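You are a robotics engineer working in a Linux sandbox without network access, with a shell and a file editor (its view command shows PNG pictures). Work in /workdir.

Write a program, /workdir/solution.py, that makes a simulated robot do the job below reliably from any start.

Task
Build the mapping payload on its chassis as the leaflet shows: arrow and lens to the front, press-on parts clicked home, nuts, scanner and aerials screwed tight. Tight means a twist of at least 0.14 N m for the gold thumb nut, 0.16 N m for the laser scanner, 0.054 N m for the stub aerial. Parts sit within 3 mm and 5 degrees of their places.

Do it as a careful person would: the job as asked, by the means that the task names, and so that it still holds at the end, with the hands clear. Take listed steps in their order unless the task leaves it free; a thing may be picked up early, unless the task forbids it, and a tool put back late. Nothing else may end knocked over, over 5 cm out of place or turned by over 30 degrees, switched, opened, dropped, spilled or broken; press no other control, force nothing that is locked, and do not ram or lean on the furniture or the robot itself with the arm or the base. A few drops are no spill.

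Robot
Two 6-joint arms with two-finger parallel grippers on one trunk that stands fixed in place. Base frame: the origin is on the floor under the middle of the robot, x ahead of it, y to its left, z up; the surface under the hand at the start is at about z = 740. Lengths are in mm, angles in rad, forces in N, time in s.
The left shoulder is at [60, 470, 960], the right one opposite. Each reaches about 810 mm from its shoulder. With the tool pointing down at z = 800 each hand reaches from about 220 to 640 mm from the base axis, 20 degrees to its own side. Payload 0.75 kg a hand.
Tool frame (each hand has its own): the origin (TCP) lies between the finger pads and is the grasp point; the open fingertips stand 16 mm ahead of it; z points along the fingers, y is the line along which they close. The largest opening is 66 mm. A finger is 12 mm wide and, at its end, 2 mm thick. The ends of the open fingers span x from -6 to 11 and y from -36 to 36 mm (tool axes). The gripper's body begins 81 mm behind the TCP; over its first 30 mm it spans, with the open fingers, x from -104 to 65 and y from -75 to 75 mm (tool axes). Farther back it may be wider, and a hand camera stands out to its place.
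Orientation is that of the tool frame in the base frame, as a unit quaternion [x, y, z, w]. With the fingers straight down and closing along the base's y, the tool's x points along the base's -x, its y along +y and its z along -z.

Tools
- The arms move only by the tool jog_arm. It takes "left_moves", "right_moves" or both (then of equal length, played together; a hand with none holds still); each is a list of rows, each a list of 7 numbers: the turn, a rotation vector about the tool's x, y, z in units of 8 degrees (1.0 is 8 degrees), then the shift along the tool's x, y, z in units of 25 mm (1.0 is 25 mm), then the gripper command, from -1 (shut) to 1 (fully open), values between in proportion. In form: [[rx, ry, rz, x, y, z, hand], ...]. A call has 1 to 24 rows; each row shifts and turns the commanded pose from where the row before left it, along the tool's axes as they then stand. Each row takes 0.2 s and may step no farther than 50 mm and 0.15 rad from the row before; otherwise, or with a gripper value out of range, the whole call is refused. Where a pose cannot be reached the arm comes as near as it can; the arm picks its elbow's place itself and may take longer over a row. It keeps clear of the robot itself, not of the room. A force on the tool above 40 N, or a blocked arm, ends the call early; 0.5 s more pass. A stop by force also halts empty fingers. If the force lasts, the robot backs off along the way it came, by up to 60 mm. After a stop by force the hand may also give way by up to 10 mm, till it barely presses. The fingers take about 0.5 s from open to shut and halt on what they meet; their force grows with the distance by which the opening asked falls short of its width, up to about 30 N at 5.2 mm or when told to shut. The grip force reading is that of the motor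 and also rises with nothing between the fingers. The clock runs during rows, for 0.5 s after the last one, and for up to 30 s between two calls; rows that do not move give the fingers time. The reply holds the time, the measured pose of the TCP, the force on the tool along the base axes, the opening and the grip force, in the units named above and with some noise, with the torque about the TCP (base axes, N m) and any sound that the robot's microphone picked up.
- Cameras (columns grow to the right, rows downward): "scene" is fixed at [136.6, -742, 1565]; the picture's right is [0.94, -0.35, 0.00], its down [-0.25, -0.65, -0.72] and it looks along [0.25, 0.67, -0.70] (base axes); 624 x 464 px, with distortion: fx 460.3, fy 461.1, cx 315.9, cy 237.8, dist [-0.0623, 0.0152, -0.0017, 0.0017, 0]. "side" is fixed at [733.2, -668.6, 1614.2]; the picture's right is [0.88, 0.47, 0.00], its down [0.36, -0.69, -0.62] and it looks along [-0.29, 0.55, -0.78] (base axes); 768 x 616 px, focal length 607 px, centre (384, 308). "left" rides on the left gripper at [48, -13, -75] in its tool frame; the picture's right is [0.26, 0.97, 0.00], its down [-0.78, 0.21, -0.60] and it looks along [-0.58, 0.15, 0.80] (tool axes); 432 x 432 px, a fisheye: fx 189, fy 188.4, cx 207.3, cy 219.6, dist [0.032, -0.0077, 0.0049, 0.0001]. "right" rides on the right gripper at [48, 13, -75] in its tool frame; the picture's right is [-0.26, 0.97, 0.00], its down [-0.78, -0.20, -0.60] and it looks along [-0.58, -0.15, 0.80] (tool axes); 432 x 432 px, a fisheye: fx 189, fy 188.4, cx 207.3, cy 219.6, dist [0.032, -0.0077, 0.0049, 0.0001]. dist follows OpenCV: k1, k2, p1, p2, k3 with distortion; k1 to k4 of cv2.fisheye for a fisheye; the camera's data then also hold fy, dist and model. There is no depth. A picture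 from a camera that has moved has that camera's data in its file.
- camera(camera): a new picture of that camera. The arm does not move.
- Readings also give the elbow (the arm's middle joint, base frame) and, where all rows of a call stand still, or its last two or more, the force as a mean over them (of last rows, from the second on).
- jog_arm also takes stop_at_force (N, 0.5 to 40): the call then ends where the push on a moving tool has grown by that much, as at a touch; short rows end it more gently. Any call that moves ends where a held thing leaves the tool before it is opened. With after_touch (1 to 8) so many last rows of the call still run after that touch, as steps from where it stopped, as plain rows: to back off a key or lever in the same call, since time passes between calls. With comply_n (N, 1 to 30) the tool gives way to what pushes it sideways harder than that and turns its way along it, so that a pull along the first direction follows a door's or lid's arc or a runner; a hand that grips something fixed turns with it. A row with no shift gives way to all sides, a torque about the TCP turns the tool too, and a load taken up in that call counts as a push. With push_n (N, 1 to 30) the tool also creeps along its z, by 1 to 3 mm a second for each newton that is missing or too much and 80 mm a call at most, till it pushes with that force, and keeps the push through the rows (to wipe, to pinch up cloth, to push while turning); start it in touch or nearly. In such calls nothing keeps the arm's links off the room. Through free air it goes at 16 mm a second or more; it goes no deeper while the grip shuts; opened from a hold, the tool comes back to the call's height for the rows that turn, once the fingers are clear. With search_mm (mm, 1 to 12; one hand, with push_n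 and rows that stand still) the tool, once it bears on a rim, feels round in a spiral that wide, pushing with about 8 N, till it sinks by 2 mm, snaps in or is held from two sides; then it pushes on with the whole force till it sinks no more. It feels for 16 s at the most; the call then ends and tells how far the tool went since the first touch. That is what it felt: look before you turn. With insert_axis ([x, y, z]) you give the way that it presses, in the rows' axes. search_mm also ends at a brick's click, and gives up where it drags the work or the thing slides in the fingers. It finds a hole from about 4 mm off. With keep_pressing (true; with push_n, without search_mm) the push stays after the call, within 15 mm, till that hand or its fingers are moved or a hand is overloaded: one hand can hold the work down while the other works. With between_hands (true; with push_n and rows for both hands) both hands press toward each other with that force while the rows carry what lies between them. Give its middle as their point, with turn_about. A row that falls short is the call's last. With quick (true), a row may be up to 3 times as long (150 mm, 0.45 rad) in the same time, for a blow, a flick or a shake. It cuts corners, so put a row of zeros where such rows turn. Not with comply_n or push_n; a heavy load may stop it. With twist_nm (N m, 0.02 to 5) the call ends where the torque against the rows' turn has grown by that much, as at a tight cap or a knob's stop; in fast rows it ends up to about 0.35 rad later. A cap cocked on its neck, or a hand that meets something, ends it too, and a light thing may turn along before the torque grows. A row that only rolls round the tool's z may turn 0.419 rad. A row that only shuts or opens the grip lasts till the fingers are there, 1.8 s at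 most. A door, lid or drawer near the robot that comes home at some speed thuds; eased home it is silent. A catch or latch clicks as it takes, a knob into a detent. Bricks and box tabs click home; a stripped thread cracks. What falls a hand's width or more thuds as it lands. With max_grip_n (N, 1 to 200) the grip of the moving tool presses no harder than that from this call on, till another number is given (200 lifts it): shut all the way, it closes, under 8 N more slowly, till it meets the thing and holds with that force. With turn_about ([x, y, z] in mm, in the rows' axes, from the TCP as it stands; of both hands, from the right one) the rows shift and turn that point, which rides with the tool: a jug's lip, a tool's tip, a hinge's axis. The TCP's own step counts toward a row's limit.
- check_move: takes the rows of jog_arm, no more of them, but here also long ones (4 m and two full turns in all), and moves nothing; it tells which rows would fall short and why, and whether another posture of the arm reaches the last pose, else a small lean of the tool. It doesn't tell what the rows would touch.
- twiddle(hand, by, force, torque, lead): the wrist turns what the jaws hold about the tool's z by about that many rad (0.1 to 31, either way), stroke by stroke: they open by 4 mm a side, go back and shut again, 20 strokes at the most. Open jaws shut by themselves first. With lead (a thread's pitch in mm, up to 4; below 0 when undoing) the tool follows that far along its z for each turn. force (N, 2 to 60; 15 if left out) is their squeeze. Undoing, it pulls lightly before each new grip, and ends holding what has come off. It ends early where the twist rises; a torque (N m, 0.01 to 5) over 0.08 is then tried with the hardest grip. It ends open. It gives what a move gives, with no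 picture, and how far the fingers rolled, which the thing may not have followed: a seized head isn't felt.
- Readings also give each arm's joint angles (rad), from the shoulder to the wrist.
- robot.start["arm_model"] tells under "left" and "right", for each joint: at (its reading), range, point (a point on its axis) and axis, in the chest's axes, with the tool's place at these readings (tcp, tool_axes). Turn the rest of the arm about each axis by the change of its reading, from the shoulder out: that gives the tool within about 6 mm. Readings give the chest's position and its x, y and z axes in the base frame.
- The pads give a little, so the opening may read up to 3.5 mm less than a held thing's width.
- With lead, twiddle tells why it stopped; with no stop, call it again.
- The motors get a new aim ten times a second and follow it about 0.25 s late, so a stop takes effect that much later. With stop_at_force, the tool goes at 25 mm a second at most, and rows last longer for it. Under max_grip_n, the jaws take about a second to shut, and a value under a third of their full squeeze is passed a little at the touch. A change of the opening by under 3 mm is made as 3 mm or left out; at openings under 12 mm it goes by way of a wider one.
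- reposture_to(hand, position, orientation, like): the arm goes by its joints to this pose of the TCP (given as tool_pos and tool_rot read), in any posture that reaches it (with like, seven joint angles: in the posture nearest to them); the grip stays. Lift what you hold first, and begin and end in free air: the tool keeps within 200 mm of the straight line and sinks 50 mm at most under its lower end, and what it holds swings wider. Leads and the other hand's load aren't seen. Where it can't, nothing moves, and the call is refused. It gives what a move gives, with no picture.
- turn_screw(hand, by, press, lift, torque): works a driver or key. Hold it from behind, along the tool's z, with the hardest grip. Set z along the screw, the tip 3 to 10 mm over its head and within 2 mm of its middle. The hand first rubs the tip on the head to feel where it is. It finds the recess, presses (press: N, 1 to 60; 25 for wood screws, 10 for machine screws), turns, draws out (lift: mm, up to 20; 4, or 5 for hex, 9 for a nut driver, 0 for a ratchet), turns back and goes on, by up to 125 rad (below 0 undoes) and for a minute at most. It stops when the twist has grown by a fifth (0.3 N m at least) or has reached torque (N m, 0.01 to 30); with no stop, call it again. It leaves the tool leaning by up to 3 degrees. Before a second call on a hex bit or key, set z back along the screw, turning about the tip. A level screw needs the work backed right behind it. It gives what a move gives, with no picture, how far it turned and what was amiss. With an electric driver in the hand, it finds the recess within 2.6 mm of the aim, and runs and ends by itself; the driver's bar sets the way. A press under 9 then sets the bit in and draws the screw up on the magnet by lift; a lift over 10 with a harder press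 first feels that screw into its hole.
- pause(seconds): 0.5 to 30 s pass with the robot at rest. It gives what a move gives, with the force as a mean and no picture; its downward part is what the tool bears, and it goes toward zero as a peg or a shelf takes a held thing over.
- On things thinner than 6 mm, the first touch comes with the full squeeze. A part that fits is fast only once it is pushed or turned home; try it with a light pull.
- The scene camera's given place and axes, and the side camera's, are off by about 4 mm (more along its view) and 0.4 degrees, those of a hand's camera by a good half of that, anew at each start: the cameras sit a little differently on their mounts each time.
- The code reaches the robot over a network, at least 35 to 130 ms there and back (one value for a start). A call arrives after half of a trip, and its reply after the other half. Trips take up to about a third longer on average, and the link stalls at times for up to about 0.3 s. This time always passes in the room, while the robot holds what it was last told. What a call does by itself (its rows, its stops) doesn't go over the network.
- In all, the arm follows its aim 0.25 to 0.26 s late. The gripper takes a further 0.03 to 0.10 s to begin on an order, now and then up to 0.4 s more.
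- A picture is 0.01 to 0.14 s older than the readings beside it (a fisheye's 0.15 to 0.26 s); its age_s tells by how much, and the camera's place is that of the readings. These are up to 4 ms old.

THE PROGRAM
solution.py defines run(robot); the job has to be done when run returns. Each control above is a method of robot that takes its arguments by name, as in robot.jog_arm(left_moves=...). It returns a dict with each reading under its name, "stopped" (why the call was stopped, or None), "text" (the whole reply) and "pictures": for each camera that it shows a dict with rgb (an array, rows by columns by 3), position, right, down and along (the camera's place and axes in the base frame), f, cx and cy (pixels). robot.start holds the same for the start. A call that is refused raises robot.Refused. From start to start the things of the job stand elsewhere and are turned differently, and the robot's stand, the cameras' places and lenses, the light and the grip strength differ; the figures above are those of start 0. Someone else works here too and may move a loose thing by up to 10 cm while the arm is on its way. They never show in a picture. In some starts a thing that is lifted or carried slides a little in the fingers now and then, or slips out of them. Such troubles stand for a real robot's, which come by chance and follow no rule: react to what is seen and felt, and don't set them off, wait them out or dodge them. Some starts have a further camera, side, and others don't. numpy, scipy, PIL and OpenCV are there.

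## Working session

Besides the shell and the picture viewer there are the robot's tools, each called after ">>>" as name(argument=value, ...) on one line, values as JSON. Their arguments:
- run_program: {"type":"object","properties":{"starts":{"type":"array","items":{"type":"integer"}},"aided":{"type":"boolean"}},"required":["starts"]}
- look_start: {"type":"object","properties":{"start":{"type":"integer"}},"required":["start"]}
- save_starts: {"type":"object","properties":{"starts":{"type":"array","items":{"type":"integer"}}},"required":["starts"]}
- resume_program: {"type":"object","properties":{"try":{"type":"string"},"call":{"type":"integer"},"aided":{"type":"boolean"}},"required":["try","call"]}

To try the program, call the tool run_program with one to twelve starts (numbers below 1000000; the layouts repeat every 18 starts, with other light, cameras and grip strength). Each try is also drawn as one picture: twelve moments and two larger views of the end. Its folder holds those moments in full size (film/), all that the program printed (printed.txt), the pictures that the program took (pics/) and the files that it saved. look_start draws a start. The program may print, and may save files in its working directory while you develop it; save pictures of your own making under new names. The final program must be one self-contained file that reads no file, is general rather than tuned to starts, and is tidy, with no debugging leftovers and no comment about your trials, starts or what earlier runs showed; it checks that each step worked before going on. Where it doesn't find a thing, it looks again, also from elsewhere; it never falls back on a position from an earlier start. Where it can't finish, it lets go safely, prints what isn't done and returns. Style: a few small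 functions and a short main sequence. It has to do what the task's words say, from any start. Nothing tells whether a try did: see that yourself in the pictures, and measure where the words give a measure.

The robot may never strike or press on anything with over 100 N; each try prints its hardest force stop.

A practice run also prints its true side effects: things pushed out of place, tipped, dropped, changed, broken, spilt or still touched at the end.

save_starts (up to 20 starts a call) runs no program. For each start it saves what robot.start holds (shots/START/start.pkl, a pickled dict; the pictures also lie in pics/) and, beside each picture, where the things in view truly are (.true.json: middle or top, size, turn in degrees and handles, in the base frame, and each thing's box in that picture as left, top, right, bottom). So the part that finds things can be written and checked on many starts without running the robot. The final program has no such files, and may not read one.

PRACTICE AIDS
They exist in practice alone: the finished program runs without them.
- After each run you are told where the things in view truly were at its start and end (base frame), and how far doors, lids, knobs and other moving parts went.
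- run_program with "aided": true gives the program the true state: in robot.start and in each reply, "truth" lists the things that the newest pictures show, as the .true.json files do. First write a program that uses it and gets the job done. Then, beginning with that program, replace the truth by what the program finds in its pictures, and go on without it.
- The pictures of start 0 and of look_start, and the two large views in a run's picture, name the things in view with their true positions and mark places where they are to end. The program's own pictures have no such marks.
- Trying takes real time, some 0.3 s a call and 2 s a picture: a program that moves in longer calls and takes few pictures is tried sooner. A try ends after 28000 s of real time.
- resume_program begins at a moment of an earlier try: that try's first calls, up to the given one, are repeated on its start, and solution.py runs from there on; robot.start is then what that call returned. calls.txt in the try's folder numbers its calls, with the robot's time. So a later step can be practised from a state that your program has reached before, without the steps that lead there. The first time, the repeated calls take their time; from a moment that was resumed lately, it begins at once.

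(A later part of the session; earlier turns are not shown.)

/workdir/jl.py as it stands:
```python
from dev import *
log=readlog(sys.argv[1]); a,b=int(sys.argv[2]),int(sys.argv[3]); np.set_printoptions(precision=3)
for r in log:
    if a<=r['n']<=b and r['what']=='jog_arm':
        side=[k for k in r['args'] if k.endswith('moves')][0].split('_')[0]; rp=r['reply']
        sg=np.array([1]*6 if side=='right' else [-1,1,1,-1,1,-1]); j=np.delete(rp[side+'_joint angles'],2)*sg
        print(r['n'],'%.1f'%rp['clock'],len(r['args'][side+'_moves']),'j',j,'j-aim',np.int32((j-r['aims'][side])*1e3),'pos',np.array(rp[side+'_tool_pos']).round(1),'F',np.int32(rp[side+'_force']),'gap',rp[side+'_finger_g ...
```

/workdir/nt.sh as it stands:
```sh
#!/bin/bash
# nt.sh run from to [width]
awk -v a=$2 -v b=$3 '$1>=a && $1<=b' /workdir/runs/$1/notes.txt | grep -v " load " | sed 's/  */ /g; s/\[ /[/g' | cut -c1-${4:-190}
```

View /workdir/v/m.png

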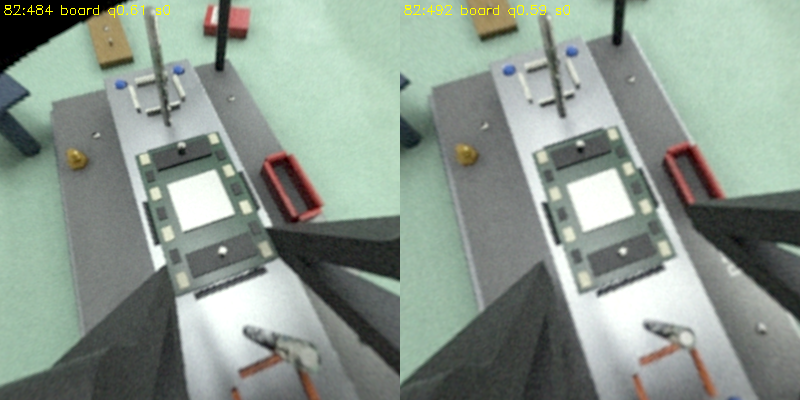

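```bash
cd /workdir && ./nt.sh 040_start78 1338 1460 230 | grep -v " load \|settle" ; ./nt.sh 040_start90 1327 1410 230 | grep -v " load \|settle"
```

```text
1338 2036s at marker right miss [-0.01 1.03 0.49]
1341 2039s held 0.48 [1.91 0.18 -0.87 -0.37 2.74 -0.25] gap 17.30 of 18
1344 2044s look 0.55 0.65 [-4.74 -1.08 32.1 ] 
1346 2046s look 0.57 0.52 [-6.48 0.34 14.42] 
1349 2049s land [-0.91 0.57] -3.56
1349 2049s sweep 0.11 (-3.5 0.6 2.4) False False
1350 2049s look 0.57 0.55 [-4.18 0.73 3.27] 
1351 2051s push 6 [-0.19 -0.06 -0.7 ] [5.42 5.58 9.74] 0 
1352 2052s push 9 [-0.45 -0.09 -1.37] [1.67 1.99 11.66] 0 
1353 2054s push 12 [-0.51 -0.18 -1.97] [1.79 1.55 14.71] 0 
1354 2055s push 15 [-0.6 -0.18 -2.07] [2.71 2.39 19.67] 0 
1355 2056s push 18 [-0.69 -0.29 -2.37] [5.1 4.41 24.14] 0 
1356 2058s push 21 [-0.79 -0.71 -2.83] [2.2 2.55 24.1 ] 0 
1357 2059s push 24 [-1.27 -1.17 -5.01] [2.57 2.24 26.99] 0 
1357 2059s SETBACK the marker does not click
1365 2071s set down [2.39 0.12 1.99 0.1 -0.61 -0.06]
1369 2075s lies 0.53 
1376 2083s inspect marker 0.89 
1376 2083s PLAN marker 0.25 right True [-0.04 0.08 -1. ] [0.08 0.04 -1. ] [395.58 -115.56 829.86]
1384 2094s at marker right miss [-0.5 0.78 0.55]
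1387 2097s held 0.55 [1.61 0.09 -0.69 -0.06 2.5 0.56] gap 17.30 of 18
1390 2103s look 0.58 0.52 [-2.97 -0.71 27.65] 
1392 2105s look 0.60 0.56 [-3.6 -1.49 13.7 ] 
1395 2108s land [-0.73 -0.87] -3.49
1395 2108s sweep -0.11 (-3.3 -0.9 2.5) False False
1397 2110s sink [-2.82 -1.56 1.75] [2. 2.1 14.99]
1398 2110s look 0.60 0.53 [-2.43 -1.57 1.41] 
1399 2112s push 6 [-0.06 -0.3 -0.06] [-2.12 -0.87 14.92] 0 
1400 2113s push 9 [-0. -0.55 -0.23] [1.87 2.84 18.86] 0 
1401 2115s push 12 [0.18 -0.6 -0.56] [1.1 2.12 21.16] 0 
1402 2116s push 15 [-0.19 -0.83 -1.12] [-0.44 -0.08 21.36] 0 
1403 2118s push 18 [-3.08 -5.6 -14.96] [-1.34 -1.4 17.25] 0 
1404 2119s push 21 [-10.19 -12.23 -35.09] [1.28 1.33 2.93] 0 
1405 2120s push 24 [-12.03 -14.35 -41.28] [-0.03 -0.13 2.2 ] 0 
1405 2120s SETBACK the marker does not click
1413 2131s set down [1.38 1.22 -2.29 0.08 -0.24 0.12]
1417 2135s lies 0.51 
1424 2144s inspect marker 0.80 
1424 2144s PLAN marker 1.17 right True [0.37 -0.07 -0.92] [0.71 0. -0.71] [395.59 -115.59 829.85]
1431 2152s at marker right miss [0.61 0.15 0.5 ]
1434 2154s held 0.50 [1.06 -0.05 -0.31 0.05 -0.72 0.31] gap 17.30 of 18
1438 2164s look 0.60 0.60 [-7.16 -0.3 31.09] 
1440 2166s look 0.64 0.61 [-4.82 -0.73 15.06] 
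1443 2169s land [1.23 -0.56] -1.15
1445 2171s sweep -0.10 (-1.4 -0.6 4.8) (-1.2 -0.5 3.3) (-0.6 -0.4 2.2) False False
1446 2171s look 0.61 0.56 [-0.82 -0.41 3.07] 
1447 2172s push 6 [0.17 0.08 -0.62] [-5.11 -7.38 10.98] 0 
1448 2174s ** snap 
1448 2174s push 9 [0.22 -0.27 -1.74] [-6.41 -8.29 15.74] 1 
1452 2178s look 0.60 0.67 [-1.21 -0.32 2.27] 
1452 2178s misfit 1.31 2.27 
1453 2178s look 0.62 0.67 [-0.42 -0.33 0.1 ] 
1453 2178s CHECKPOINT step17 call 1453
1327 2038s at marker right miss [0.34 0.09 -0.15]
1330 2042s held 0.58 [0.44 0.03 -1.45 -0.07 0.27 0.98] gap 17.20 of 18
1334 2050s look 0.56 0.48 [-6.46 -0.92 31.68] 
1336 2051s look 0.57 0.51 [-4.45 0.01 15.93] 
1339 2055s land [1.4 1.64] 1.28
1342 2058s land [0.19 -1. ] 1.28
1348 2063s sweep -1.09 (-2.4 -1.0 7.3) (-2.3 -1.0 7.4) (-2.3 -1.0 7.3) (-2.3 -1.0 7.3) (-1.3 -0.8 7.2) (-0.1 -0.6 6.1) (0.0 -0.4 2.9) False False
1350 2066s sink [0.09 -0.55 2.75] [3.2 2.87 -1.38]
1351 2066s look 0.57 0.54 [0.06 -0.88 3.28] 
1352 2067s push 6 [-0.24 0.02 -0.32] [7.87 8.23 2.81] 0 
1353 2069s push 9 [-0.45 -0.09 -0.3 ] [5.45 4.75 2.63] 0 
1354 2070s push 12 [-0.46 0.11 -0.34] [7.22 6.28 6.43] 0 
1355 2072s push 15 [-0.34 0.18 -0.44] [1.39 0.06 7.48] 0 
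1356 2073s push 18 [-0.34 0.17 -0.53] [7.15 6.31 13.37] 0 
1357 2074s push 21 [-0.35 0.17 -0.62] [5.1 3.56 15.53] 0 
1358 2076s push 24 [-0.37 0.17 -0.79] [5.51 3.7 18.55] 0 
1358 2076s SETBACK the marker does not click
1367 2093s set down [1.49 1.65 3.21 0.23 -0.17 0.13]
1371 2097s lies 0.59 
1378 2107s inspect marker 0.92 
1378 2107s PLAN marker 0.27 right True [-0.08 0.02 -1. ] [0. 0.09 -1. ] [445.43 -113.82 829.66]
1386 2120s at marker right miss [-0.88 -0.91 -0.79]
1389 2123s held 0.57 [1.34 0. -2.35 0.26 2.36 0.04] gap 17.50 of 18
1392 2128s look 0.60 0.57 [-5.62 -0.91 31.92] 
1394 2130s look 0.59 0.49 [-5.16 -0.49 15.81] 
1397 2133s land [0.98 1.15] 0.89
1401 2136s sweep -0.18 (-1.6 1.2 6.9) (-1.7 1.2 7.0) (-1.2 1.0 7.0) (-0.8 0.9 7.1) (-0.4 -0.9 2.5) False False
1403 2139s sink [-0.11 -0.76 2.57] [4.27 3.63 -0.92]
1404 2139s look 0.59 0.52 [-1.11 -1.26 2.6 ] 
1405 2141s push 6 [-0.12 0.34 -0.1 ] [3.25 2.53 2.04] 0 
1406 2142s push 9 [-0.27 0.29 -0.2 ] [0.25 0.39 3.88] 0 
1407 2143s push 12 [-0.21 0.36 -0.3 ] [0.06 0.85 6.82] 0 
1408 2145s push 15 [-0.28 0.34 -0.5 ] [1.98 1.4 11.84] 0 
1409 2146s ** snap 
1409 2146s push 18 [-0.54 -0.15 -1.4 ] [-0.92 -1.5 10.67] 1 
```

```bash
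cd /workdir && ./nt.sh 040_start93 1492 1770 200 | grep -v " load \|settle" 
```

```text
1492 2204s at marker left miss [-0.23 0.58 0.52]
1495 2207s held 0.42 [-4.74 -0.85 -0.59 -0.96 -11.45 -1.46] gap 19.40 of 18
1498 2210s look 0.60 0.40 [-6.25 -0.39 29.59] 
1500 2212s look 0.59 0.41 [-4.67 1.14 14.84] 
1503 2216s land [-0.99 -2.51] -4.85
1503 2216s sweep -0.50 (-3.6 -2.5 1.2) False False
1504 2216s look 0.60 0.43 [-4.57 -2.57 2.12] 
1507 2218s look 0.59 0.45 [-2.77 0.76 17.21] 
1510 2222s land [-3.15 -0.91] -5.79
1513 2225s land [1.52 0.95] -3.45
1513 2225s sweep 2.29 (-1.1 2.2 2.6) False False
1515 2227s sink [-3.78 2.67 0.82] [10.78 -9.24 0.97]
1516 2227s look 0.58 0.56 [-8.96 2.71 3.19] 
1519 2230s look 0.59 0.56 [-6.26 -0.82 14.19] 
1522 2234s land [-0.22 0.29] -0.23
1530 2240s sweep -1.03 (-2.8 -1.0 5.8) (-2.8 -1.1 5.8) (-2.7 -1.0 5.8) (-2.7 -1.0 5.8) (-1.1 -0.8 5.4) (-0.1 -0.8 4.3) (0.6 -0.8 4.4) (1.5 -0.9 4.0) (2.7 -0.7 3.4) False False
1532 2242s sink [2.76 -0.76 3.49] [5.49 -4.64 -1.05]
1533 2242s look 0.57 0.50 [2.68 -0.59 3.33] 
1534 2244s push 6 [0.11 -0.38 -0.07] [13.07 -10.29 4.16] 0 
1535 2245s push 9 [-0.03 -0.31 -0.1 ] [6.71 -5.32 3. ] 0 
1536 2247s push 12 [0.11 -0.33 -0.15] [8.64 -6.74 8.91] 0 
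1537 2248s push 15 [0.09 -0.28 -0.09] [9.75 -7.84 11.01] 0 
1538 2249s push 18 [0.09 -0.28 -0.09] [0.03 0.36 11.87] 0 
1539 2251s push 21 [0.15 -0.31 -0.26] [4.03 -2.8 16.66] 0 
1540 2252s push 24 [0.07 -0.26 -0.22] [-0.82 1.23 17.7 ] 0 
1540 2252s SETBACK the marker does not click
1548 2263s set down [1.92 -1.19 0.91 -0.05 -0.24 0.21]
1552 2268s lies 0.57 
1559 2276s inspect marker 0.95 
1559 2276s PLAN marker 1.24 left True [-0.44 -0.01 -0.9 ] [0.64 0. -0.76] [497.78 111.34 801.89]
1568 2286s at marker left miss [0.14 0.5 0.54]
1571 2289s held 0.61 [0.3 -0.06 -1.29 -0.35 0. 0.17] gap 17.50 of 18
1574 2295s look 0.63 0.61 [-6.2 1.04 33.52] 
1576 2297s look 0.64 0.58 [-6.36 -1.01 14.82] 
1579 2300s land [0.3 -0.05] -0.24
1585 2305s sweep 0.24 (-2.3 -0.1 5.8) (-2.3 0.0 5.5) (-2.1 -0.0 5.4) (-0.4 0.4 4.8) (-0.1 0.3 4.6) (1.4 -0.1 3.8) (2.2 0.2 2.8) False False
1587 2307s sink [3.01 0.47 1.46] [-1.95 3.02 9.87]
1588 2307s look 0.66 0.44 [2.47 0.91 1.72] 
1589 2308s push 6 [0.84 -0.54 -0.15] [-1.02 0.61 13.8 ] 0 
1590 2310s push 9 [0.83 -0.54 -0.24] [-0.43 3.04 15.89] 0 
1591 2311s push 12 [0.82 -0.62 -0.24] [1.26 0.86 19.23] 0 
1592 2312s push 15 [1.04 -0.26 -0.7 ] [-1.05 3.42 22.11] 0 
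1593 2314s push 18 [1.28 -0.04 -1.31] [-0.05 2.69 25.66] 0 
1594 2315s push 21 [1.35 0.23 -1.8 ] [-0.32 2.49 27.81] 0 
1595 2317s push 24 [1.13 0.63 -3.95] [1.84 1.18 30.31] 0 
1595 2317s SETBACK the marker does not click
1603 2329s set down [0.69 0.28 0.41 -0.5 -0.13 -0.09]
1607 2333s lies 0.64 
1614 2341s inspect marker 1.02 
1614 2341s PLAN marker 1.22 left True [-0.21 0.2 -0.96] [0.74 0.2 -0.64] [497.82 111.34 801.86]
1623 2350s at marker left miss [-0.63 0.9 -0.07]
1626 2354s held 0.55 [-0.12 -0.01 -2.15 0.02 0.33 0.11] gap 17.30 of 18
1630 2361s look 0.62 0.61 [-6.82 -1.29 30.77] 
1632 2362s look 0.62 0.62 [-6.61 -0.28 15.24] 
1635 2366s land [1.92 0.17] -1.01
1641 2370s sweep 0.30 (-0.7 0.2 5.0) (-0.6 0.2 5.0) (-0.5 0.2 5.0) (-0.5 0.1 4.9) (0.3 0.2 4.9) (1.2 0.3 4.8) (2.6 0.3 5.0) False False
1644 2373s look 0.61 0.62 [-5.1 0.33 16.45] 
1647 2376s land [0.45 0.03] -1.10
1654 2382s sweep 1.53 (-2.1 1.3 4.9) (-2.1 1.3 4.8) (-1.8 1.4 4.8) (-1.2 1.5 5.0) (-0.3 1.5 4.9) (0.6 1.5 5.0) (1.6 1.6 4.9) (2.8 1.6 5.1) False False
1657 2384s look 0.63 0.63 [-5.56 -1.58 15.8 ] 
1660 2388s land [-0.05 0.16] -0.95
1667 2393s sweep -0.82 (-2.7 -1.1 5.0) (-2.4 -1.2 4.9) (-1.6 -1.2 5.0) (-1.1 -1.3 4.4) (-0.5 -1.8 3.9) (-0.4 -1.6 3.8) (0.8 -0.7 3.1) (1.7 0.2 2.7) False False
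1669 2396s sink [1.73 0.18 2.93] [0.78 -4.08 -0.81]
1670 2396s look 0.63 0.64 [-2.2 -4.74 3.93] 
1673 2400s look 0.67 0.61 [-6.19 -1.91 15.17] 
1676 2404s land [-3.23 1.96] -6.92
1679 2407s land [1.3 -0.69] -3.05
1679 2407s sweep -1.11 (-2.3 -0.3 3.0) False False
1681 2409s sink [-3.77 1.56 -2.57] [0.13 1.44 4.27]
1682 2409s look 0.66 0.52 [-4.76 1.37 -2.85] 
1685 2412s look 0.64 0.48 [-7.27 0.53 14.41] 
1688 2415s land [-0.84 -0.19] -2.46
1696 2421s sweep -0.66 (-4.5 -0.6 3.5) (-3.9 -0.6 3.5) (-3.3 -0.6 3.5) (-2.8 -0.6 3.3) (-2.0 -0.6 3.3) (-1.9 -0.4 3.5) (-0.7 -0.4 3.4) (0.7 -0.4 3.3) (0.9 1.2 -2.7) False False
1697 2421s look 0.67 0.57 [0.05 0.89 -2.85] 
1698 2423s push 6 [1.22 -0.57 0.03] [-2.63 1.97 11.52] 0 
1699 2424s push 9 [1.25 -0.68 0.34] [-3.95 6.29 17.16] 0 
1700 2426s push 12 [1.26 -0.68 0.18] [-1.04 1.35 19.61] 0 
1701 2427s push 15 [2.1 -0.2 -0.42] [1.22 -0.99 20.77] 0 
1702 2428s push 18 [2.62 0.1 -1.14] [3.34 0.74 23.98] 0 
1703 2430s push 21 [3.52 1.47 -3.25] [5.12 1.51 26.76] 0 
1704 2431s push 24 [0.86 5.79 -25.54] [13. -6.33 15.6 ] 0 
1704 2431s SETBACK the marker does not click
1705 2433s ** None stopped in row 7 (left hand): the force on the tool passed its limit at 40 N (the readings are from after the stop); the commanded pose is now the mea
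1708 2435s ** None stopped in row 4 (left hand): the force on the tool passed its limit at 40 N (the readings are from after the stop); the commanded pose is now the mea
1716 2448s set down [1.04 -1.29 2.04 -0.4 -0.16 0.17]
1720 2452s lies 0.44 
1728 2467s inspect marker 0.90 
1728 2467s PLAN marker 1.76 right True [-0. 0.71 -0.71] [0.5 0.5 -0.71] [497.89 111.32 801.83]
1739 2478s at marker right miss [-0.8 -0.24 1.01]
1742 2481s held 0.57 [-1.59 -0.07 -0.75 -0.19 -3.02 -0.25] gap 17.60 of 18
1745 2487s look 0.50 0.53 [-7.91 0.63 29.94] 
1747 2489s look 0.52 0.57 [-6.56 0.89 14.65] 
1750 2494s land [0.37 -0.31] -0.64
1754 2497s sweep 0.18 (-2.2 -0.3 5.4) (-2.2 -0.3 5.4) (-2.1 -0.4 5.4) (-2.1 -0.3 5.5) (-2.1 -0.3 5.5) False True
1756 2499s sink [-0.73 0.49 -0.11] [4.41 5.99 6.76]
1757 2499s look 0.52 0.52 [-1.74 0.44 0.2 ] 
1758 2501s ** snap 
1758 2501s push 6 [0.12 0.57 -0.95] [-2.25 -3.64 10.92] 1 
1762 2504s look 0.49 0.65 [-1.78 0.81 0.01] 
1762 2504s misfit 2.20 0.01 
1763 2504s look 0.48 0.64 [-0.53 0.3 -0.73] 
1763 2504s CHECKPOINT step16 call 1763
```

```bash
cd /workdir && cat > ms.py <<'E'
import glob,re,sys
for run in sorted(sum([glob.glob('runs/%s_start*'%r) for r in sys.argv[2:]],[])):
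    cur=None; out=[]
    for l in open(run+'/notes.txt'):
        t=l.split(None,2)[2].strip() if len(l.split())>2 else ''
        if t.startswith('PLAN'):
            if cur: out.append(cur)
            cur=None
            if t.startswith('PLAN '+sys.argv[1]) and 'True' in t:
                v=re.findall(r'\[([^\]]*)\]',t); import numpy as np
                cur='%s %s lean%2.0f '%(run[5:8]+run.split('start')[1],t.split()[3][0],np.degrees(np.arccos(-float(v[1].split()[2])))); pushes=0; last=''
        elif cur:
            v=re.findall(r'\[([^\]]*)\]',t); f=lambda s:'('+' '.join('%.1f'%float(x) for x in s.split())+')'
            if t.startswith('held'): a=v[0].split(); cur+='held(%.1f %.1f %.0f°) '%(float(a[0]),float(a[2]),float(a[4]))
            elif t.startswith('land'): cur+='L%s%+.1f '%(f(v[0]),float(t.split()[-1]))
            elif t.startswith('look'): last=f(v[0])
            elif t.startswith('push'):
                if t.split()[1]=='6': cur+='IN'+last+' '
                lastp=t.split()[1]+f(v[0])
                if t.split()[-1]=='1': cur+='SNAP'+lastp+' '
            elif t.startswith('SETBACK'): cur+='XX '+t[18:]; out.append(cur); cur=None
            elif t.startswith('CHECK'): out.append(cur); cur=None
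    print('\n'.join(o[:210] for o in out)) if out else None
E
python3 ms.py marker 034 040
```

```text
03458 r lean41 held(1.1 -1.4 -0°) L(0.6 1.0)-0.2 IN(-1.1 0.4 1.5) SNAP12(1.3 0.1 -4.8) 
03458 r lean 0 held(-0.2 -2.7 -1°) L(0.8 1.1)+1.5 L(0.9 -1.4)+2.0 IN(0.0 -0.9 3.8) SNAP18(0.3 -0.5 -1.2) 
03459 l lean35 held(2.5 -0.6 -1°) L(1.9 0.8)+0.2 L(0.3 -1.2)+0.1 L(1.1 -0.5)-2.1 IN(-1.0 -2.3 1.8) SNAP18(-0.2 -0.2 -2.1) 
03459 r lean 0 held(-0.1 -1.6 -0°) L(0.7 -0.2)+0.6 IN(-1.2 1.9 2.4) SNAP12(0.6 0.2 -2.0) 
03461 r lean41 held(2.1 -0.5 1°) L(-0.3 0.5)-0.9 IN(-1.2 0.2 1.2) SNAP12(0.2 -0.1 -1.6) 
03461 r lean11 held(-0.3 -2.2 3°) L(1.2 1.6)+1.7 L(0.3 -2.8)+1.8 L(-0.2 0.1)-2.0 IN(-2.7 0.5 2.9) SNAP12(1.1 -0.1 -0.8) 
03462 l lean 0 held(-0.5 -0.2 -0°) L(0.2 0.0)+1.1 L(0.8 -0.3)+1.4 
03462 l lean45 held(0.9 0.3 -2°) L(0.3 -0.1)-5.1 IN(-2.1 -1.2 0.6) SNAP12(0.8 0.1 -1.0) 
03466 r lean41 held(2.5 -0.4 2°) L(1.2 0.7)+1.1 IN(-0.3 -0.2 2.4) SNAP12(0.3 -0.2 -1.2) 
03466 r lean35 held(0.8 -1.2 -0°) L(2.1 0.1)+1.0 IN(-0.1 0.1 3.5) SNAP9(0.4 -0.2 -1.1) 
03467 r lean35 held(-1.3 -1.1 -1°) L(1.5 0.2)-2.1 IN(-0.7 -0.3 2.9) SNAP12(-0.3 0.5 -1.5) 
03467 r lean11 held(0.9 -1.4 2°) L(0.9 -1.9)-1.4 L(0.2 1.2)+0.6 L(0.4 0.4)+0.8 L(0.8 -0.3)-0.0 
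03468 r lean41 held(0.8 -1.0 -1°) L(1.4 -1.7)-0.3 L(0.0 1.1)-2.1 IN(-2.7 0.8 1.5) SNAP12(-0.0 0.5 -1.7) 
03468 r lean 0 held(0.8 -0.7 3°) L(-0.1 -0.2)+0.4 IN(-1.2 1.7 3.5) SNAP12(0.0 0.2 -2.0) 
03469 r lean24 XX s do not get round the marker
03469 r lean20 held(-0.6 -2.0 1°) L(-0.3 0.5)-0.2 L(-0.9 0.1)-3.3 IN(-3.8 1.6 2.5) SNAP21(0.4 -0.6 -1.5) 
03469 r lean 0 held(0.9 -0.8 4°) L(-0.6 -1.2)-3.8 L(1.6 1.1)+0.9 L(0.9 0.0)-0.6 IN(-2.7 -0.8 1.8) SNAP12(1.1 0.9 -1.5) 
03470 l lean20 held(2.0 -1.1 0°) L(1.8 1.1)+0.6 L(2.0 0.6)+0.7 L(0.3 0.1)-4.0 IN(-2.2 -1.8 2.2) SNAP9(0.0 0.8 -1.4) 
03470 r lean11 held(-0.6 0.2 2°) L(-0.1 -0.5)-3.0 
03473 l lean20 held(3.5 0.3 1°) L(-0.3 0.3)-0.4 IN(-1.0 0.6 1.8) SNAP24(-0.1 0.2 -5.0) 
03473 r lean20 held(3.0 -3.3 1°) L(-3.1 -0.8)+1.0 L(-2.9 -0.8)+1.2 L(6.1 1.0)+1.4 L(1.6 1.2)+1.6 L(1.3 -0.1)+2.1 L(0.9 0.2)+2.3 
03475 l lean14 held(-1.0 -3.3 -8°) L(-0.8 1.5)+2.6 L(0.2 -0.7)+2.6 L(1.1 -1.0)+2.0 IN(-0.5 -0.9 4.0) XX  does not click
03475 l lean11 held(1.1 -1.0 3°) L(3.1 0.0)+0.4 L(1.2 -0.1)-1.0 IN(-2.0 1.8 2.8) SNAP9(0.5 -0.7 -1.7) 
03475 r lean11 held(-0.2 -2.0 2°) L(0.6 -0.5)-4.2 IN(-2.6 -0.2 2.1) SNAP6(0.5 0.8 -1.1) 
04078 r lean35 held(-0.1 -0.6 0°) L(1.7 0.8)+0.9 IN(-0.4 -0.3 2.4) SNAP12(0.4 0.4 -1.5) 
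04078 r lean11 held(1.9 -0.9 3°) L(-0.9 0.6)-3.6 IN(-4.2 0.7 3.3) XX  does not click
04078 r lean 0 held(1.6 -0.7 2°) L(-0.7 -0.9)-3.5 IN(-2.4 -1.6 1.4) XX  does not click
04078 r lean45 held(1.1 -0.3 -1°) L(1.2 -0.6)-1.1 IN(-0.8 -0.4 3.1) SNAP9(0.2 -0.3 -1.7) 
04079 l lean41 held(1.8 -0.3 1°) L(1.9 0.3)+0.8 IN(0.6 -0.5 2.0) SNAP12(0.6 0.3 -0.9) 
04079 r lean11 held(1.6 -1.6 2°) L(2.5 0.3)+1.0 L(1.1 1.1)+1.3 L(1.4 -0.1)+1.3 L(0.8 0.4)-3.0 IN(-2.5 0.5 2.7) SNAP6(-0.3 -0.1 -1.0) 
04081 l lean11 held(0.4 -0.7 2°) L(-0.2 0.3)-2.7 IN(-2.9 0.1 3.0) SNAP24(0.5 0.1 -1.1) 
04081 r lean11 held(1.1 -1.8 2°) L(0.7 0.8)-2.2 IN(-2.3 0.4 1.9) SNAP12(0.0 0.5 -1.7) 
04083 r lean 0 held(-0.4 -1.3 0°) L(1.0 -0.3)+0.2 IN(1.3 0.7 2.1) SNAP12(0.6 -0.4 -1.2) 
04083 r lean24 held(1.2 -1.9 0°) L(-0.5 0.6)-1.7 L(0.2 0.1)-1.2 L(1.3 -0.7)-2.1 IN(-0.3 -1.3 1.0) SNAP12(0.2 -0.2 -2.5) 
04084 r lean41 held(0.5 -0.9 -0°) L(1.1 -0.6)+0.6 IN(-0.6 -0.4 2.4) SNAP9(-0.1 0.5 -1.1) 
04084 r lean35 held(-0.4 -0.7 -1°) L(2.2 0.5)-1.7 IN(-0.0 -1.2 -0.1) SNAP9(0.4 0.8 -1.1) 
04088 l lean20 held(0.5 -1.1 -0°) L(0.3 -0.3)-0.8 IN(-2.3 -1.0 1.6) SNAP12(0.4 0.5 -1.3) 
04088 r lean11 held(0.9 -0.5 1°) L(0.5 0.7)+1.4 L(0.6 0.3)+1.8 L(0.2 0.4)+2.4 IN(0.4 -1.4 4.2) SNAP24(-0.1 -0.5 -1.7) 
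04089 l lean20 held(-0.2 -1.7 0°) L(0.5 -0.8)-4.5 IN(-2.6 -1.7 1.9) SNAP12(1.4 0.1 -1.2) 
04089 r lean11 held(1.1 -1.2 0°) L(1.1 0.5)+1.3 IN(0.8 -1.4 2.4) SNAP9(-0.6 0.2 -1.0) 
04090 r lean35 held(0.5 -1.0 0°) L(1.4 0.4)+0.6 IN(-0.4 -0.1 2.7) SNAP12(0.3 0.6 -1.5) 
04090 r lean11 held(0.4 -1.4 0°) L(1.4 1.6)+1.3 L(0.2 -1.0)+1.3 IN(0.1 -0.9 3.3) XX  does not click
04090 r lean 0 held(1.3 -2.4 2°) L(1.0 1.1)+0.9 IN(-1.1 -1.3 2.6) SNAP18(-0.5 -0.1 -1.4) 
04091 l lean20 held(-1.6 -1.7 -1°) L(0.5 0.0)+0.8 L(0.6 1.0)-3.1 IN(-2.4 1.7 2.2) SNAP9(1.0 0.1 -0.7) 
04091 r lean24 held(1.4 -1.8 -0°) L(-0.4 -0.7)+1.6 IN(0.5 -0.2 3.2) SNAP18(-1.1 -0.6 -1.5) 
04093 l lean14 held(-4.7 -0.6 -11°) L(-1.0 -2.5)-4.8 L(-3.1 -0.9)-5.8 L(1.5 0.9)-3.5 L(-0.2 0.3)-0.2 IN(2.7 -0.6 3.3) XX  does not click
04093 l lean41 held(0.3 -1.3 0°) L(0.3 -0.1)-0.2 IN(2.5 0.9 1.7) XX  does not click
04093 l lean50 held(-0.1 -2.1 0°) L(1.9 0.2)-1.0 L(0.5 0.0)-1.1 L(-0.1 0.2)-0.9 L(-3.2 2.0)-6.9 L(1.3 -0.7)-3.0 L(-0.8 -0.2)-2.5 IN(0.1 0.9 -2.9) XX  does not click
04093 r lean45 held(-1.6 -0.8 -3°) L(0.4 -0.3)-0.6 IN(-1.7 0.4 0.2) SNAP6(0.1 0.6 -0.9) 
04093 l lean45 held(1.3 -2.5 2°) L(0.4 0.6)-0.6 IN(-2.2 -0.3 0.6) SNAP12(0.1 -0.9 -1.5) 
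```

```bash
cd /workdir && python3 jl.py 040_start93 1702 1712 | cut -c1-200; ./nt.sh 040_start93 1845 1900 200 | grep -v " load " | head -40; python3 jl.py 040_start93 1870 1880 | cut -c1-200
```

```text
1702 2428.3 4 j [-1.038  0.962  1.478  1.723  1.21  -2.407] j-aim [  2 -50 -11  40  22  -7] pos [493.4  97.3 817.8] F [ 2  1 24] gap 17.5 
1703 2429.6 4 j [-1.037  0.967  1.478  1.724  1.208 -2.407] j-aim [  3 -55 -13  48  24  -7] pos [494.4  98.7 815.7] F [ 5  1 26] gap 17.5 
1704 2431.0 4 j [-1.033  1.     1.478  1.714  1.187 -2.417] j-aim [  7 -32 -15  44   8 -20] pos [491.7 103.1 793.2] F [13 -6 15] gap 17.6 
1705 2432.8 13 j [-1.028  0.979  1.504  1.724  1.154 -2.402] j-aim [   3  206  -47   50  -24 -103] pos [491.9 102.8 793.6] F [ 2  0 -4] gap 17.6 
1708 2435.2 24 j [-1.023  0.958  1.527  1.73   1.119 -2.389] j-aim [ -114   354  -151  1688   280 -2421] pos [491.9 102.6 794.6] F [ 2  2 -2] gap 17.5 
1709 2438.2 12 j [-1.023  0.763  1.581  1.669  1.119 -2.262] j-aim [-2 30 -9 -8 10 -2] pos [493.8 102.2 878.1] F [ 4 -8 -5] gap 17.3 
1712 2444.1 21 j [-0.913  0.604  1.677  0.045  0.846  0.031] j-aim [-3  1 -1  3  5 -1] pos [340.3 117.9 778.1] F [ 0 -1  3] gap 17.3 
1846 2626s settle [1.03 -0.38 1.64]
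1848 2627s settle [0.06 -1.02 1.84]
1850 2629s settle [-0.4 -0.34 0.42]
1851 2629s at aerial left miss [-0.72 -0.33 1.93]
1854 2632s held 0.59 [0.05 0.58 -0.23 0.45 0.39 1.53] gap 7.60 of 8.80
1858 2642s look 0.74 0.62 [-5.64 0.46 32.12] TRUE [609 66 840] d[-1 0 0] yaw -166(76) tilt 1(1) foot 801
1860 2644s look 0.68 0.60 [-5.4 1.24 14.78] TRUE [609 65 823] d[-1 1 0] yaw -166(76) tilt 0(2) foot 783
1863 2648s land [2.73 -0.41] 1.60
1873 2656s sweep 0.12 (-0.8 -0.4 8.9) (-1.4 -0.4 9.2) (-1.5 -0.2 9.2) (-1.4 -0.3 9.2) (-0.0 0.1 9.0) (0.2 0.1 9.0) (0.2 0.2 9.1) (0.3 0.2 9.1) (0.4 0.3 9.1) (1.1 0.8 9.1) (1.4 1.5 8.1) False False
1875 2660s ** None stopped in row 9 (left hand): the force on the tool passed its limit at 40 N (the readings are from after the stop); the commanded pose is now the mea
1875 2660s SETBACK the left arm was held up
1876 2663s ** None stopped in row 10 (left hand): the held thing left the tool; the commanded pose is now the measured one
1887 2675s search aerial 160 0.78 [614.38 59.93 769.79]
1893 2685s inspect aerial 0.79 TRUE [613 62 812] d[-1 0 0] yaw -178(90) tilt 0(0) foot 773
1899 2693s settle [1.52 1. 0.92]
1870 2653.5 1 j [-0.77   1.213  0.312  0.473  1.19  -0.82 ] j-aim [ -2 -58 115  10 -51 -20] pos [609.1  55.3 861.8] F [-5  6  5] gap 7.6 
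1871 2654.3 1 j [-0.77   1.213  0.312  0.473  1.19  -0.82 ] j-aim [ -2 -58 115  10 -51 -20] pos [609.2  55.3 861.8] F [-7  5  6] gap 7.6 
1872 2655.0 1 j [-0.77   1.213  0.312  0.475  1.189 -0.82 ] j-aim [ -3 -58 115  12 -51 -21] pos [610.   55.1 861.7] F [ 2 -2 10] gap 7.6 
1873 2655.8 1 j [-0.768  1.213  0.314  0.475  1.185 -0.822] j-aim [ -1 -58 117  12 -55 -23] pos [610.6  55.6 860.7] F [ 1 -1  4] gap 7.6 
1874 2657.6 6 j [-0.77   1.223  0.304  0.468  1.197 -0.817] j-aim [ -4 -18 111   4 -57 -27] pos [608.7  56.1 856.8] F [ 10 -10  -3] gap 7.6 
1875 2659.9 12 j [-0.77   1.145  0.464  0.485  1.1   -0.859] j-aim [ -3 108 -54 -13   0  10] pos [607.8  55.6 856.8] F [ 1  2 -5] gap 7.4 
1876 2662.6 17 j [-0.768  1.162  0.291  0.461  1.234 -0.799] j-aim [ -1  61  98  11 -93 -48] pos [609.1  56.1 899.6] F [-2  3  0] gap 0.0 
1877 2665.2 10 j [-0.768  1.019  0.333  0.454  1.286 -0.775] j-aim [ -2 -41 140   6 -69 -31] pos [602.   63.9 975.3] F [ 1 -1 -4] gap 0.0 
1879 2668.2 8 j [-0.728  0.853  0.799  0.227  1.164 -0.529] j-aim [ -1  40  25   3 -12  -9] pos [556.2  82.5 903.3] F [ 13 -13   0] gap 0.0 
1880 2669.6 2 j [-0.728  0.852  0.799  0.225  1.166 -0.52 ] j-aim [ -1  39  25   1 -10   0] pos [556.1  82.6 903.8] F [ 3 -3 -2] gap 65.7 
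```

```bash
cd /workdir && ./nt.sh 040_start83 158 178 200 | grep -v " load "; python3 jl.py 040_start83 168 174 | cut -c1-200; echo; ./nt.sh 040_start89 350 400 200 | grep -v " load "; echo;  ./nt.sh 040_start84 678 725 160 | grep -v " load "; echo; ./nt.sh 040_start93 340 375 160 | grep -v " load "
```

```text
159 273s settle [0.14 -0.48 2.48]
161 274s settle [0.19 0.36 2.31]
163 276s settle [0.13 0.37 2.18]
165 278s settle [0.84 0.87 2.23]
167 279s settle [0.85 0.79 2.21]
169 281s settle [0.56 -0.06 2.28]
170 281s at damper left miss [0.38 -0.64 1.5 ]
171 282s ** None stopped in row 1 (left hand): the force on the tool passed its limit at 40 N (the readings are from after the stop); the commanded pose is now the mea
173 284s held 0.69 [-0.26 0.28 1.7 -0.45 -1.27 0.29] gap 12.00 of 16
177 293s look 0.55 0.53 [-9.35 -3.69 15.39] TRUE [465 -49 791] d[3 -1 1] yaw 119(75) tilt 2(2) foot 780
171 282.1 2 j [ 0.098  0.705  1.698 -0.787  0.73  -1.295] j-aim [  1 -16   1  -9   4   6] pos [539.4 422.5 754.3] F [-1  0  2] gap 12.0 
172 283.8 6 j [ 0.098  0.618  1.698 -0.73   0.782 -1.37 ] j-aim [-1 26 -2  4  2  0] pos [542.9 423.  793.5] F [ 4  0 -5] gap 12.0 

353 528s inspect deck 0.78 TRUE [659 197 783] d[2 1 0] yaw 93(0) tilt 0(1) foot 752
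353 528s PLAN deck 6.84 left False [0.41 0.02 -0.91] [-0.42 0. -0.91] [300. 120. 740.]
360 545s settle [-0.12 1.13 -0.8 ]
361 545s at deck left miss [-0.93 1.01 -0.88]
364 548s held 0.60 [1.99 0.12 -0.77 0.15 0.86 -0.3 ] gap 4.00 of 4.60
371 563s set down [0.16 -0.44 0.06 -0.23 -0. -0.38]
375 567s lies 0.21 TRUE [281 117 771] d[19 3 0] yaw -72(-18) tilt 0(0) foot 740
375 567s SETBACK the deck did not stay as it was put
383 579s inspect deck 0.77 TRUE [281 117 771] d[2 -1 -1] yaw -72(-0) tilt 0(0) foot 740
383 579s PLAN deck 1.86 right True [-0.13 0.4 -0.91] [-0. 0.42 -0.91] [557.79 -49.47 783.04]
392 600s settle [0.18 0.44 0.42]
393 600s at deck right miss [0.43 0.19 0.42]
396 603s held 0.60 [-0.23 -0.18 0.28 0.07 -0.13 -0.25] gap 57.20 of 58
399 608s look 0.63 0.62 [-5.51 -1.27 29.96] TRUE [552 -54 843] d[2 0 1] yaw -90(0) tilt 0(0) foot 811

687 993s inspect bridge 1.16 TRUE [624 -293 767] d[3 5 -1] yaw 17(-0) tilt 0(0) foot 740
687 993s PLAN bridge 1.23 right True [0.4 0.12 -0.91] [-0.01 0.42 -0.91] [504.47 3.81 785.9 ]
693 1001s settle [2.25 -0.4 8.79]
695 1002s settle [3.45 2.59 8.62]
697 1004s settle [2.76 0.61 8.57]
697 1004s SETBACK the fingers do not get round the bridge
704 1013s inspect bridge 0.82 TRUE [654 -251 767] d[3 4 -1] yaw 23(0) tilt 0(0) foot 740
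704 1013s PLAN bridge 2.00 right True [0.45 0.2 -0.87] [-0.01 0.5 -0.87] [504.45 3.77 785.91]
710 1022s settle [0.36 -0.79 1.03]
712 1023s settle [0.81 -0.54 1.03]
713 1023s at bridge right miss [1.2 -0.31 1.73]
716 1026s held 0.57 [-0.04 -0.04 -0.46 -0.03 -0.12 0.37] gap 47.30 of 48
719 1032s look 0.50 0.61 0.61 [-7.27 -0.11 78.84] TRUE [500 -5 891] d[0 4 0] yaw 90(0) tilt 1(1) foot 864
721 1034s look 0.54 0.59 0.62 [-5.71 0.14 70.38] TRUE [501 -4 883] d[0 4 0] yaw 90(0) tilt 0(0) foot 856
724 1037s land [2.5 0.2] 0.04

341 493s settle [4.08 -1.76 7.45]
343 495s settle [1.95 0.45 3.23]
345 496s settle [-2.11 0.68 -3.02]
347 498s settle [-1.67 0.15 -1.81]
349 500s settle [0.57 0.74 0.87]
350 500s at deck left miss [0.46 1.34 0.46]
353 502s held 0.57 [-0.36 3.02 7.43 -7.02 -0.69 0.08] gap 4.30 of 4.60
358 512s SETBACK the left arm was held up
362 521s ** None stopped in row 20 (left hand): the held thing left the tool; the commanded pose is now the measured one
373 534s search deck 160 0.73 [310. 233.1 740. ]
```

```bash
cd /workdir && ./nt.sh 040_start78 1600 1890 170 | grep -v " load \|settle" | awk '{ if ($3=="stroke") printf "%s:%s ", $4, $7; else print "\n" $0}' | grep -v "^$" | cut -c1-400
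```

```text
1603 2417s look 0.64 0.61 [-0.56 -0.21 2.75] TRUE [513 62 810] d[-5 -3 1] yaw 102(168) tilt 0(1) foot 771
3.18:0.20 3.22:0.06 3.25:0.01 3.29:0.14 3.32:0.17 3.36:0.04 3.40:0.06 3.43:0.13 
1622 2439s look 0.61 0.53 [-0.56 -0.25 2.79] TRUE [513 62 810] d[-4 -3 1] yaw 102(168) tilt 0(0) foot 771
1623 2439s look 0.61 0.54 [0.33 -0.36 0.65] TRUE [513 62 810] d[-4 -4 -1] yaw 102(168) tilt 0(0) foot 771
1623 2439s CHECKPOINT step18 call 1623
1633 2457s inspect aerial 0.80 TRUE [513 62 810] d[-46 -418 -22] yaw 102(170) tilt 0(0) foot 771
1633 2457s PLAN aerial 5.79 right True [-0.03 0.09 -1. ] [0. 0.09 -1. ] [509.52 -65.39 769.74]
1640 2465s at aerial right miss [0.86 0.37 0.98]
1643 2468s held 0.55 [0.1 0.33 0.81 -0.49 -0.01 -0.25] gap 8.10 of 10
1647 2477s look 0.65 0.48 [-7.03 -0.46 32.62] TRUE [513 62 810] d[-9 -133 31] yaw 102(-102) tilt 0(1) foot 771
1649 2478s look 0.69 0.49 [-5.37 0.91 16.47] TRUE [513 62 810] d[-8 -131 15] yaw 102(-102) tilt 0(1) foot 771
1652 2482s land [0.01 1.04] 3.06
1658 2487s sweep -0.45 (-3.5 1.0 10.4) (-3.3 0.8 10.5) (-2.8 0.5 10.5) (-2.0 0.5 10.5) (-1.8 0.4 10.5) (-0.9 0.2 10.0) (0.3 -0.4 5.9) False False
1660 2489s sink [0.19 -0.49 8.25] [-7.66 -6.3 -3.37]
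1661 2489s look 0.68 0.51 [-0.02 0.08 7.98] TRUE [513 62 810] d[-3 -128 6] yaw 102(-102) tilt 0(0) foot 771
1664 2494s look 0.70 0.45 [-6. 1.55 16.66] TRUE [513 62 810] d[-9 -130 15] yaw 102(-102) tilt 0(0) foot 771
1667 2497s land [2.4 1.16] 2.55
1673 2502s sweep 1.76 (-1.1 3.0 9.9) (-1.2 3.2 10.0) (-1.1 3.1 10.0) (-0.9 3.2 10.1) (-0.6 3.2 10.0) (1.0 3.0 9.6) (0.6 0.1 5.3) False False
1675 2504s sink [0.37 -0.06 5.24] [10.12 9.18 5.51]
1676 2504s look 0.68 0.45 [-0.15 -0.28 5.68] TRUE [513 62 810] d[-3 -128 4] yaw 102(-102) tilt 0(0) foot 771
0.25:-0.04 
1681 2514s look 0.68 0.54 [-0.15 0. 5.31] TRUE [513 62 810] d[-3 -128 4] yaw 102(-102) tilt 0(0) foot 771
0.50:0.04 0.75:-0.02 
1692 2536s look 0.67 0.55 [-0.25 -0.05 4.93] TRUE [513 62 810] d[-3 -128 3] yaw 102(-102) tilt 0(0) foot 771
1.00:0.02 1.25:-0.04 
1713 2567s look 0.68 0.53 [-0.33 -0.07 4.69] TRUE [513 62 810] d[-3 -128 3] yaw 102(-102) tilt 0(1) foot 771
1.50:0.03 1.75:-0.04 
1728 2591s look 0.69 0.55 [-0.37 -0.1 4.49] TRUE [513 62 810] d[-3 -128 3] yaw 102(-102) tilt 0(1) foot 771
2.00:-0.05 2.25:-0.02 
1739 2613s look 0.67 0.56 [-0.4 -0.12 4.26] TRUE [513 62 810] d[-3 -128 2] yaw 102(-102) tilt 0(1) foot 771
2.50:-0.02 2.75:0.00 
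1750 2635s look 0.68 0.54 [-0.45 -0.14 4.02] TRUE [513 62 810] d[-3 -128 2] yaw 102(-102) tilt 0(1) foot 771
2.94:0.04 2.98:0.05 3.00:0.03 3.04:0.09 3.07:0.14 3.11:0.10 3.14:0.08 
1766 2658s look 0.67 0.54 [-0.45 -0.16 3.63] TRUE [513 62 810] d[-3 -128 2] yaw 102(-102) tilt 0(1) foot 771
3.18:0.04 3.22:0.15 3.25:0.08 3.29:0.06 3.32:0.15 
1778 2671s look 0.61 0.53 [-0.43 -0.14 3.24] TRUE [513 62 810] d[-3 -128 1] yaw 102(-102) tilt 0(0) foot 771
1778 2671s SETBACK the aerial does not get tight
1786 2684s inspect aerial 0.76 TRUE [513 62 810] d[-3 -127 1] yaw 102(170) tilt 0(0) foot 771
1799 2700s at aerial right miss [0.62 1.11 1.68]
2.25:0.03 
1805 2710s look 0.68 0.54 [-0.19 0.05 2.85] TRUE [513 62 810] d[-3 -127 1] yaw 102(-102) tilt 0(0) foot 771
2.50:0.03 2.75:0.00 
1816 2732s look 0.68 0.56 [-0.28 -0.01 2.66] TRUE [513 62 810] d[-3 -128 1] yaw 102(-102) tilt 0(0) foot 771
2.94:0.02 2.98:-0.07 3.00:0.01 3.04:-0.01 3.07:0.07 3.11:-0.01 3.14:-0.04 3.18:0.03 
1833 2756s look 0.68 0.54 [-0.37 -0.03 2.79] TRUE [513 62 810] d[-3 -128 1] yaw 102(-102) tilt 0(0) foot 771
3.22:-0.03 3.25:0.07 3.29:0.01 3.32:-0.00 3.36:0.03 3.40:-0.07 3.43:0.06 3.47:-0.03 3.51:-0.05 3.54:0.02 3.58:-0.02 3.61:-0.02 
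1854 2784s look 0.68 0.55 [-0.41 -0.06 2.78] TRUE [513 62 810] d[-3 -128 1] yaw 102(-102) tilt 0(0) foot 771
3.65:0.01 3.68:0.05 3.72:-0.01 3.76:-0.02 3.79:0.05 3.83:-0.03 3.86:0.03 3.90:-0.02 3.93:0.05 3.97:0.04 4.01:-0.01 4.04:0.03 4.08:-0.05 4.11:0.03 
1877 2814s look 0.67 0.56 [-0.43 -0.1 2.81] TRUE [513 62 810] d[-3 -128 1] yaw 102(-102) tilt 0(0) foot 771
4.15:-0.04 4.18:0.10 4.22:0.03 4.26:-0.02 4.29:0.04 
1889 2827s look 0.61 0.58 [-0.48 -0.12 2.68] TRUE [513 62 810] d[-3 -128 1] yaw 102(-102) tilt 0(0) foot 771
1890 2827s look 0.61 0.58 [0.01 -0.44 0.71] TRUE [513 62 810] d[-3 -127 -1] yaw 102(-102) tilt 0(0) foot 771
1890 2827s CHECKPOINT end call 1890
```

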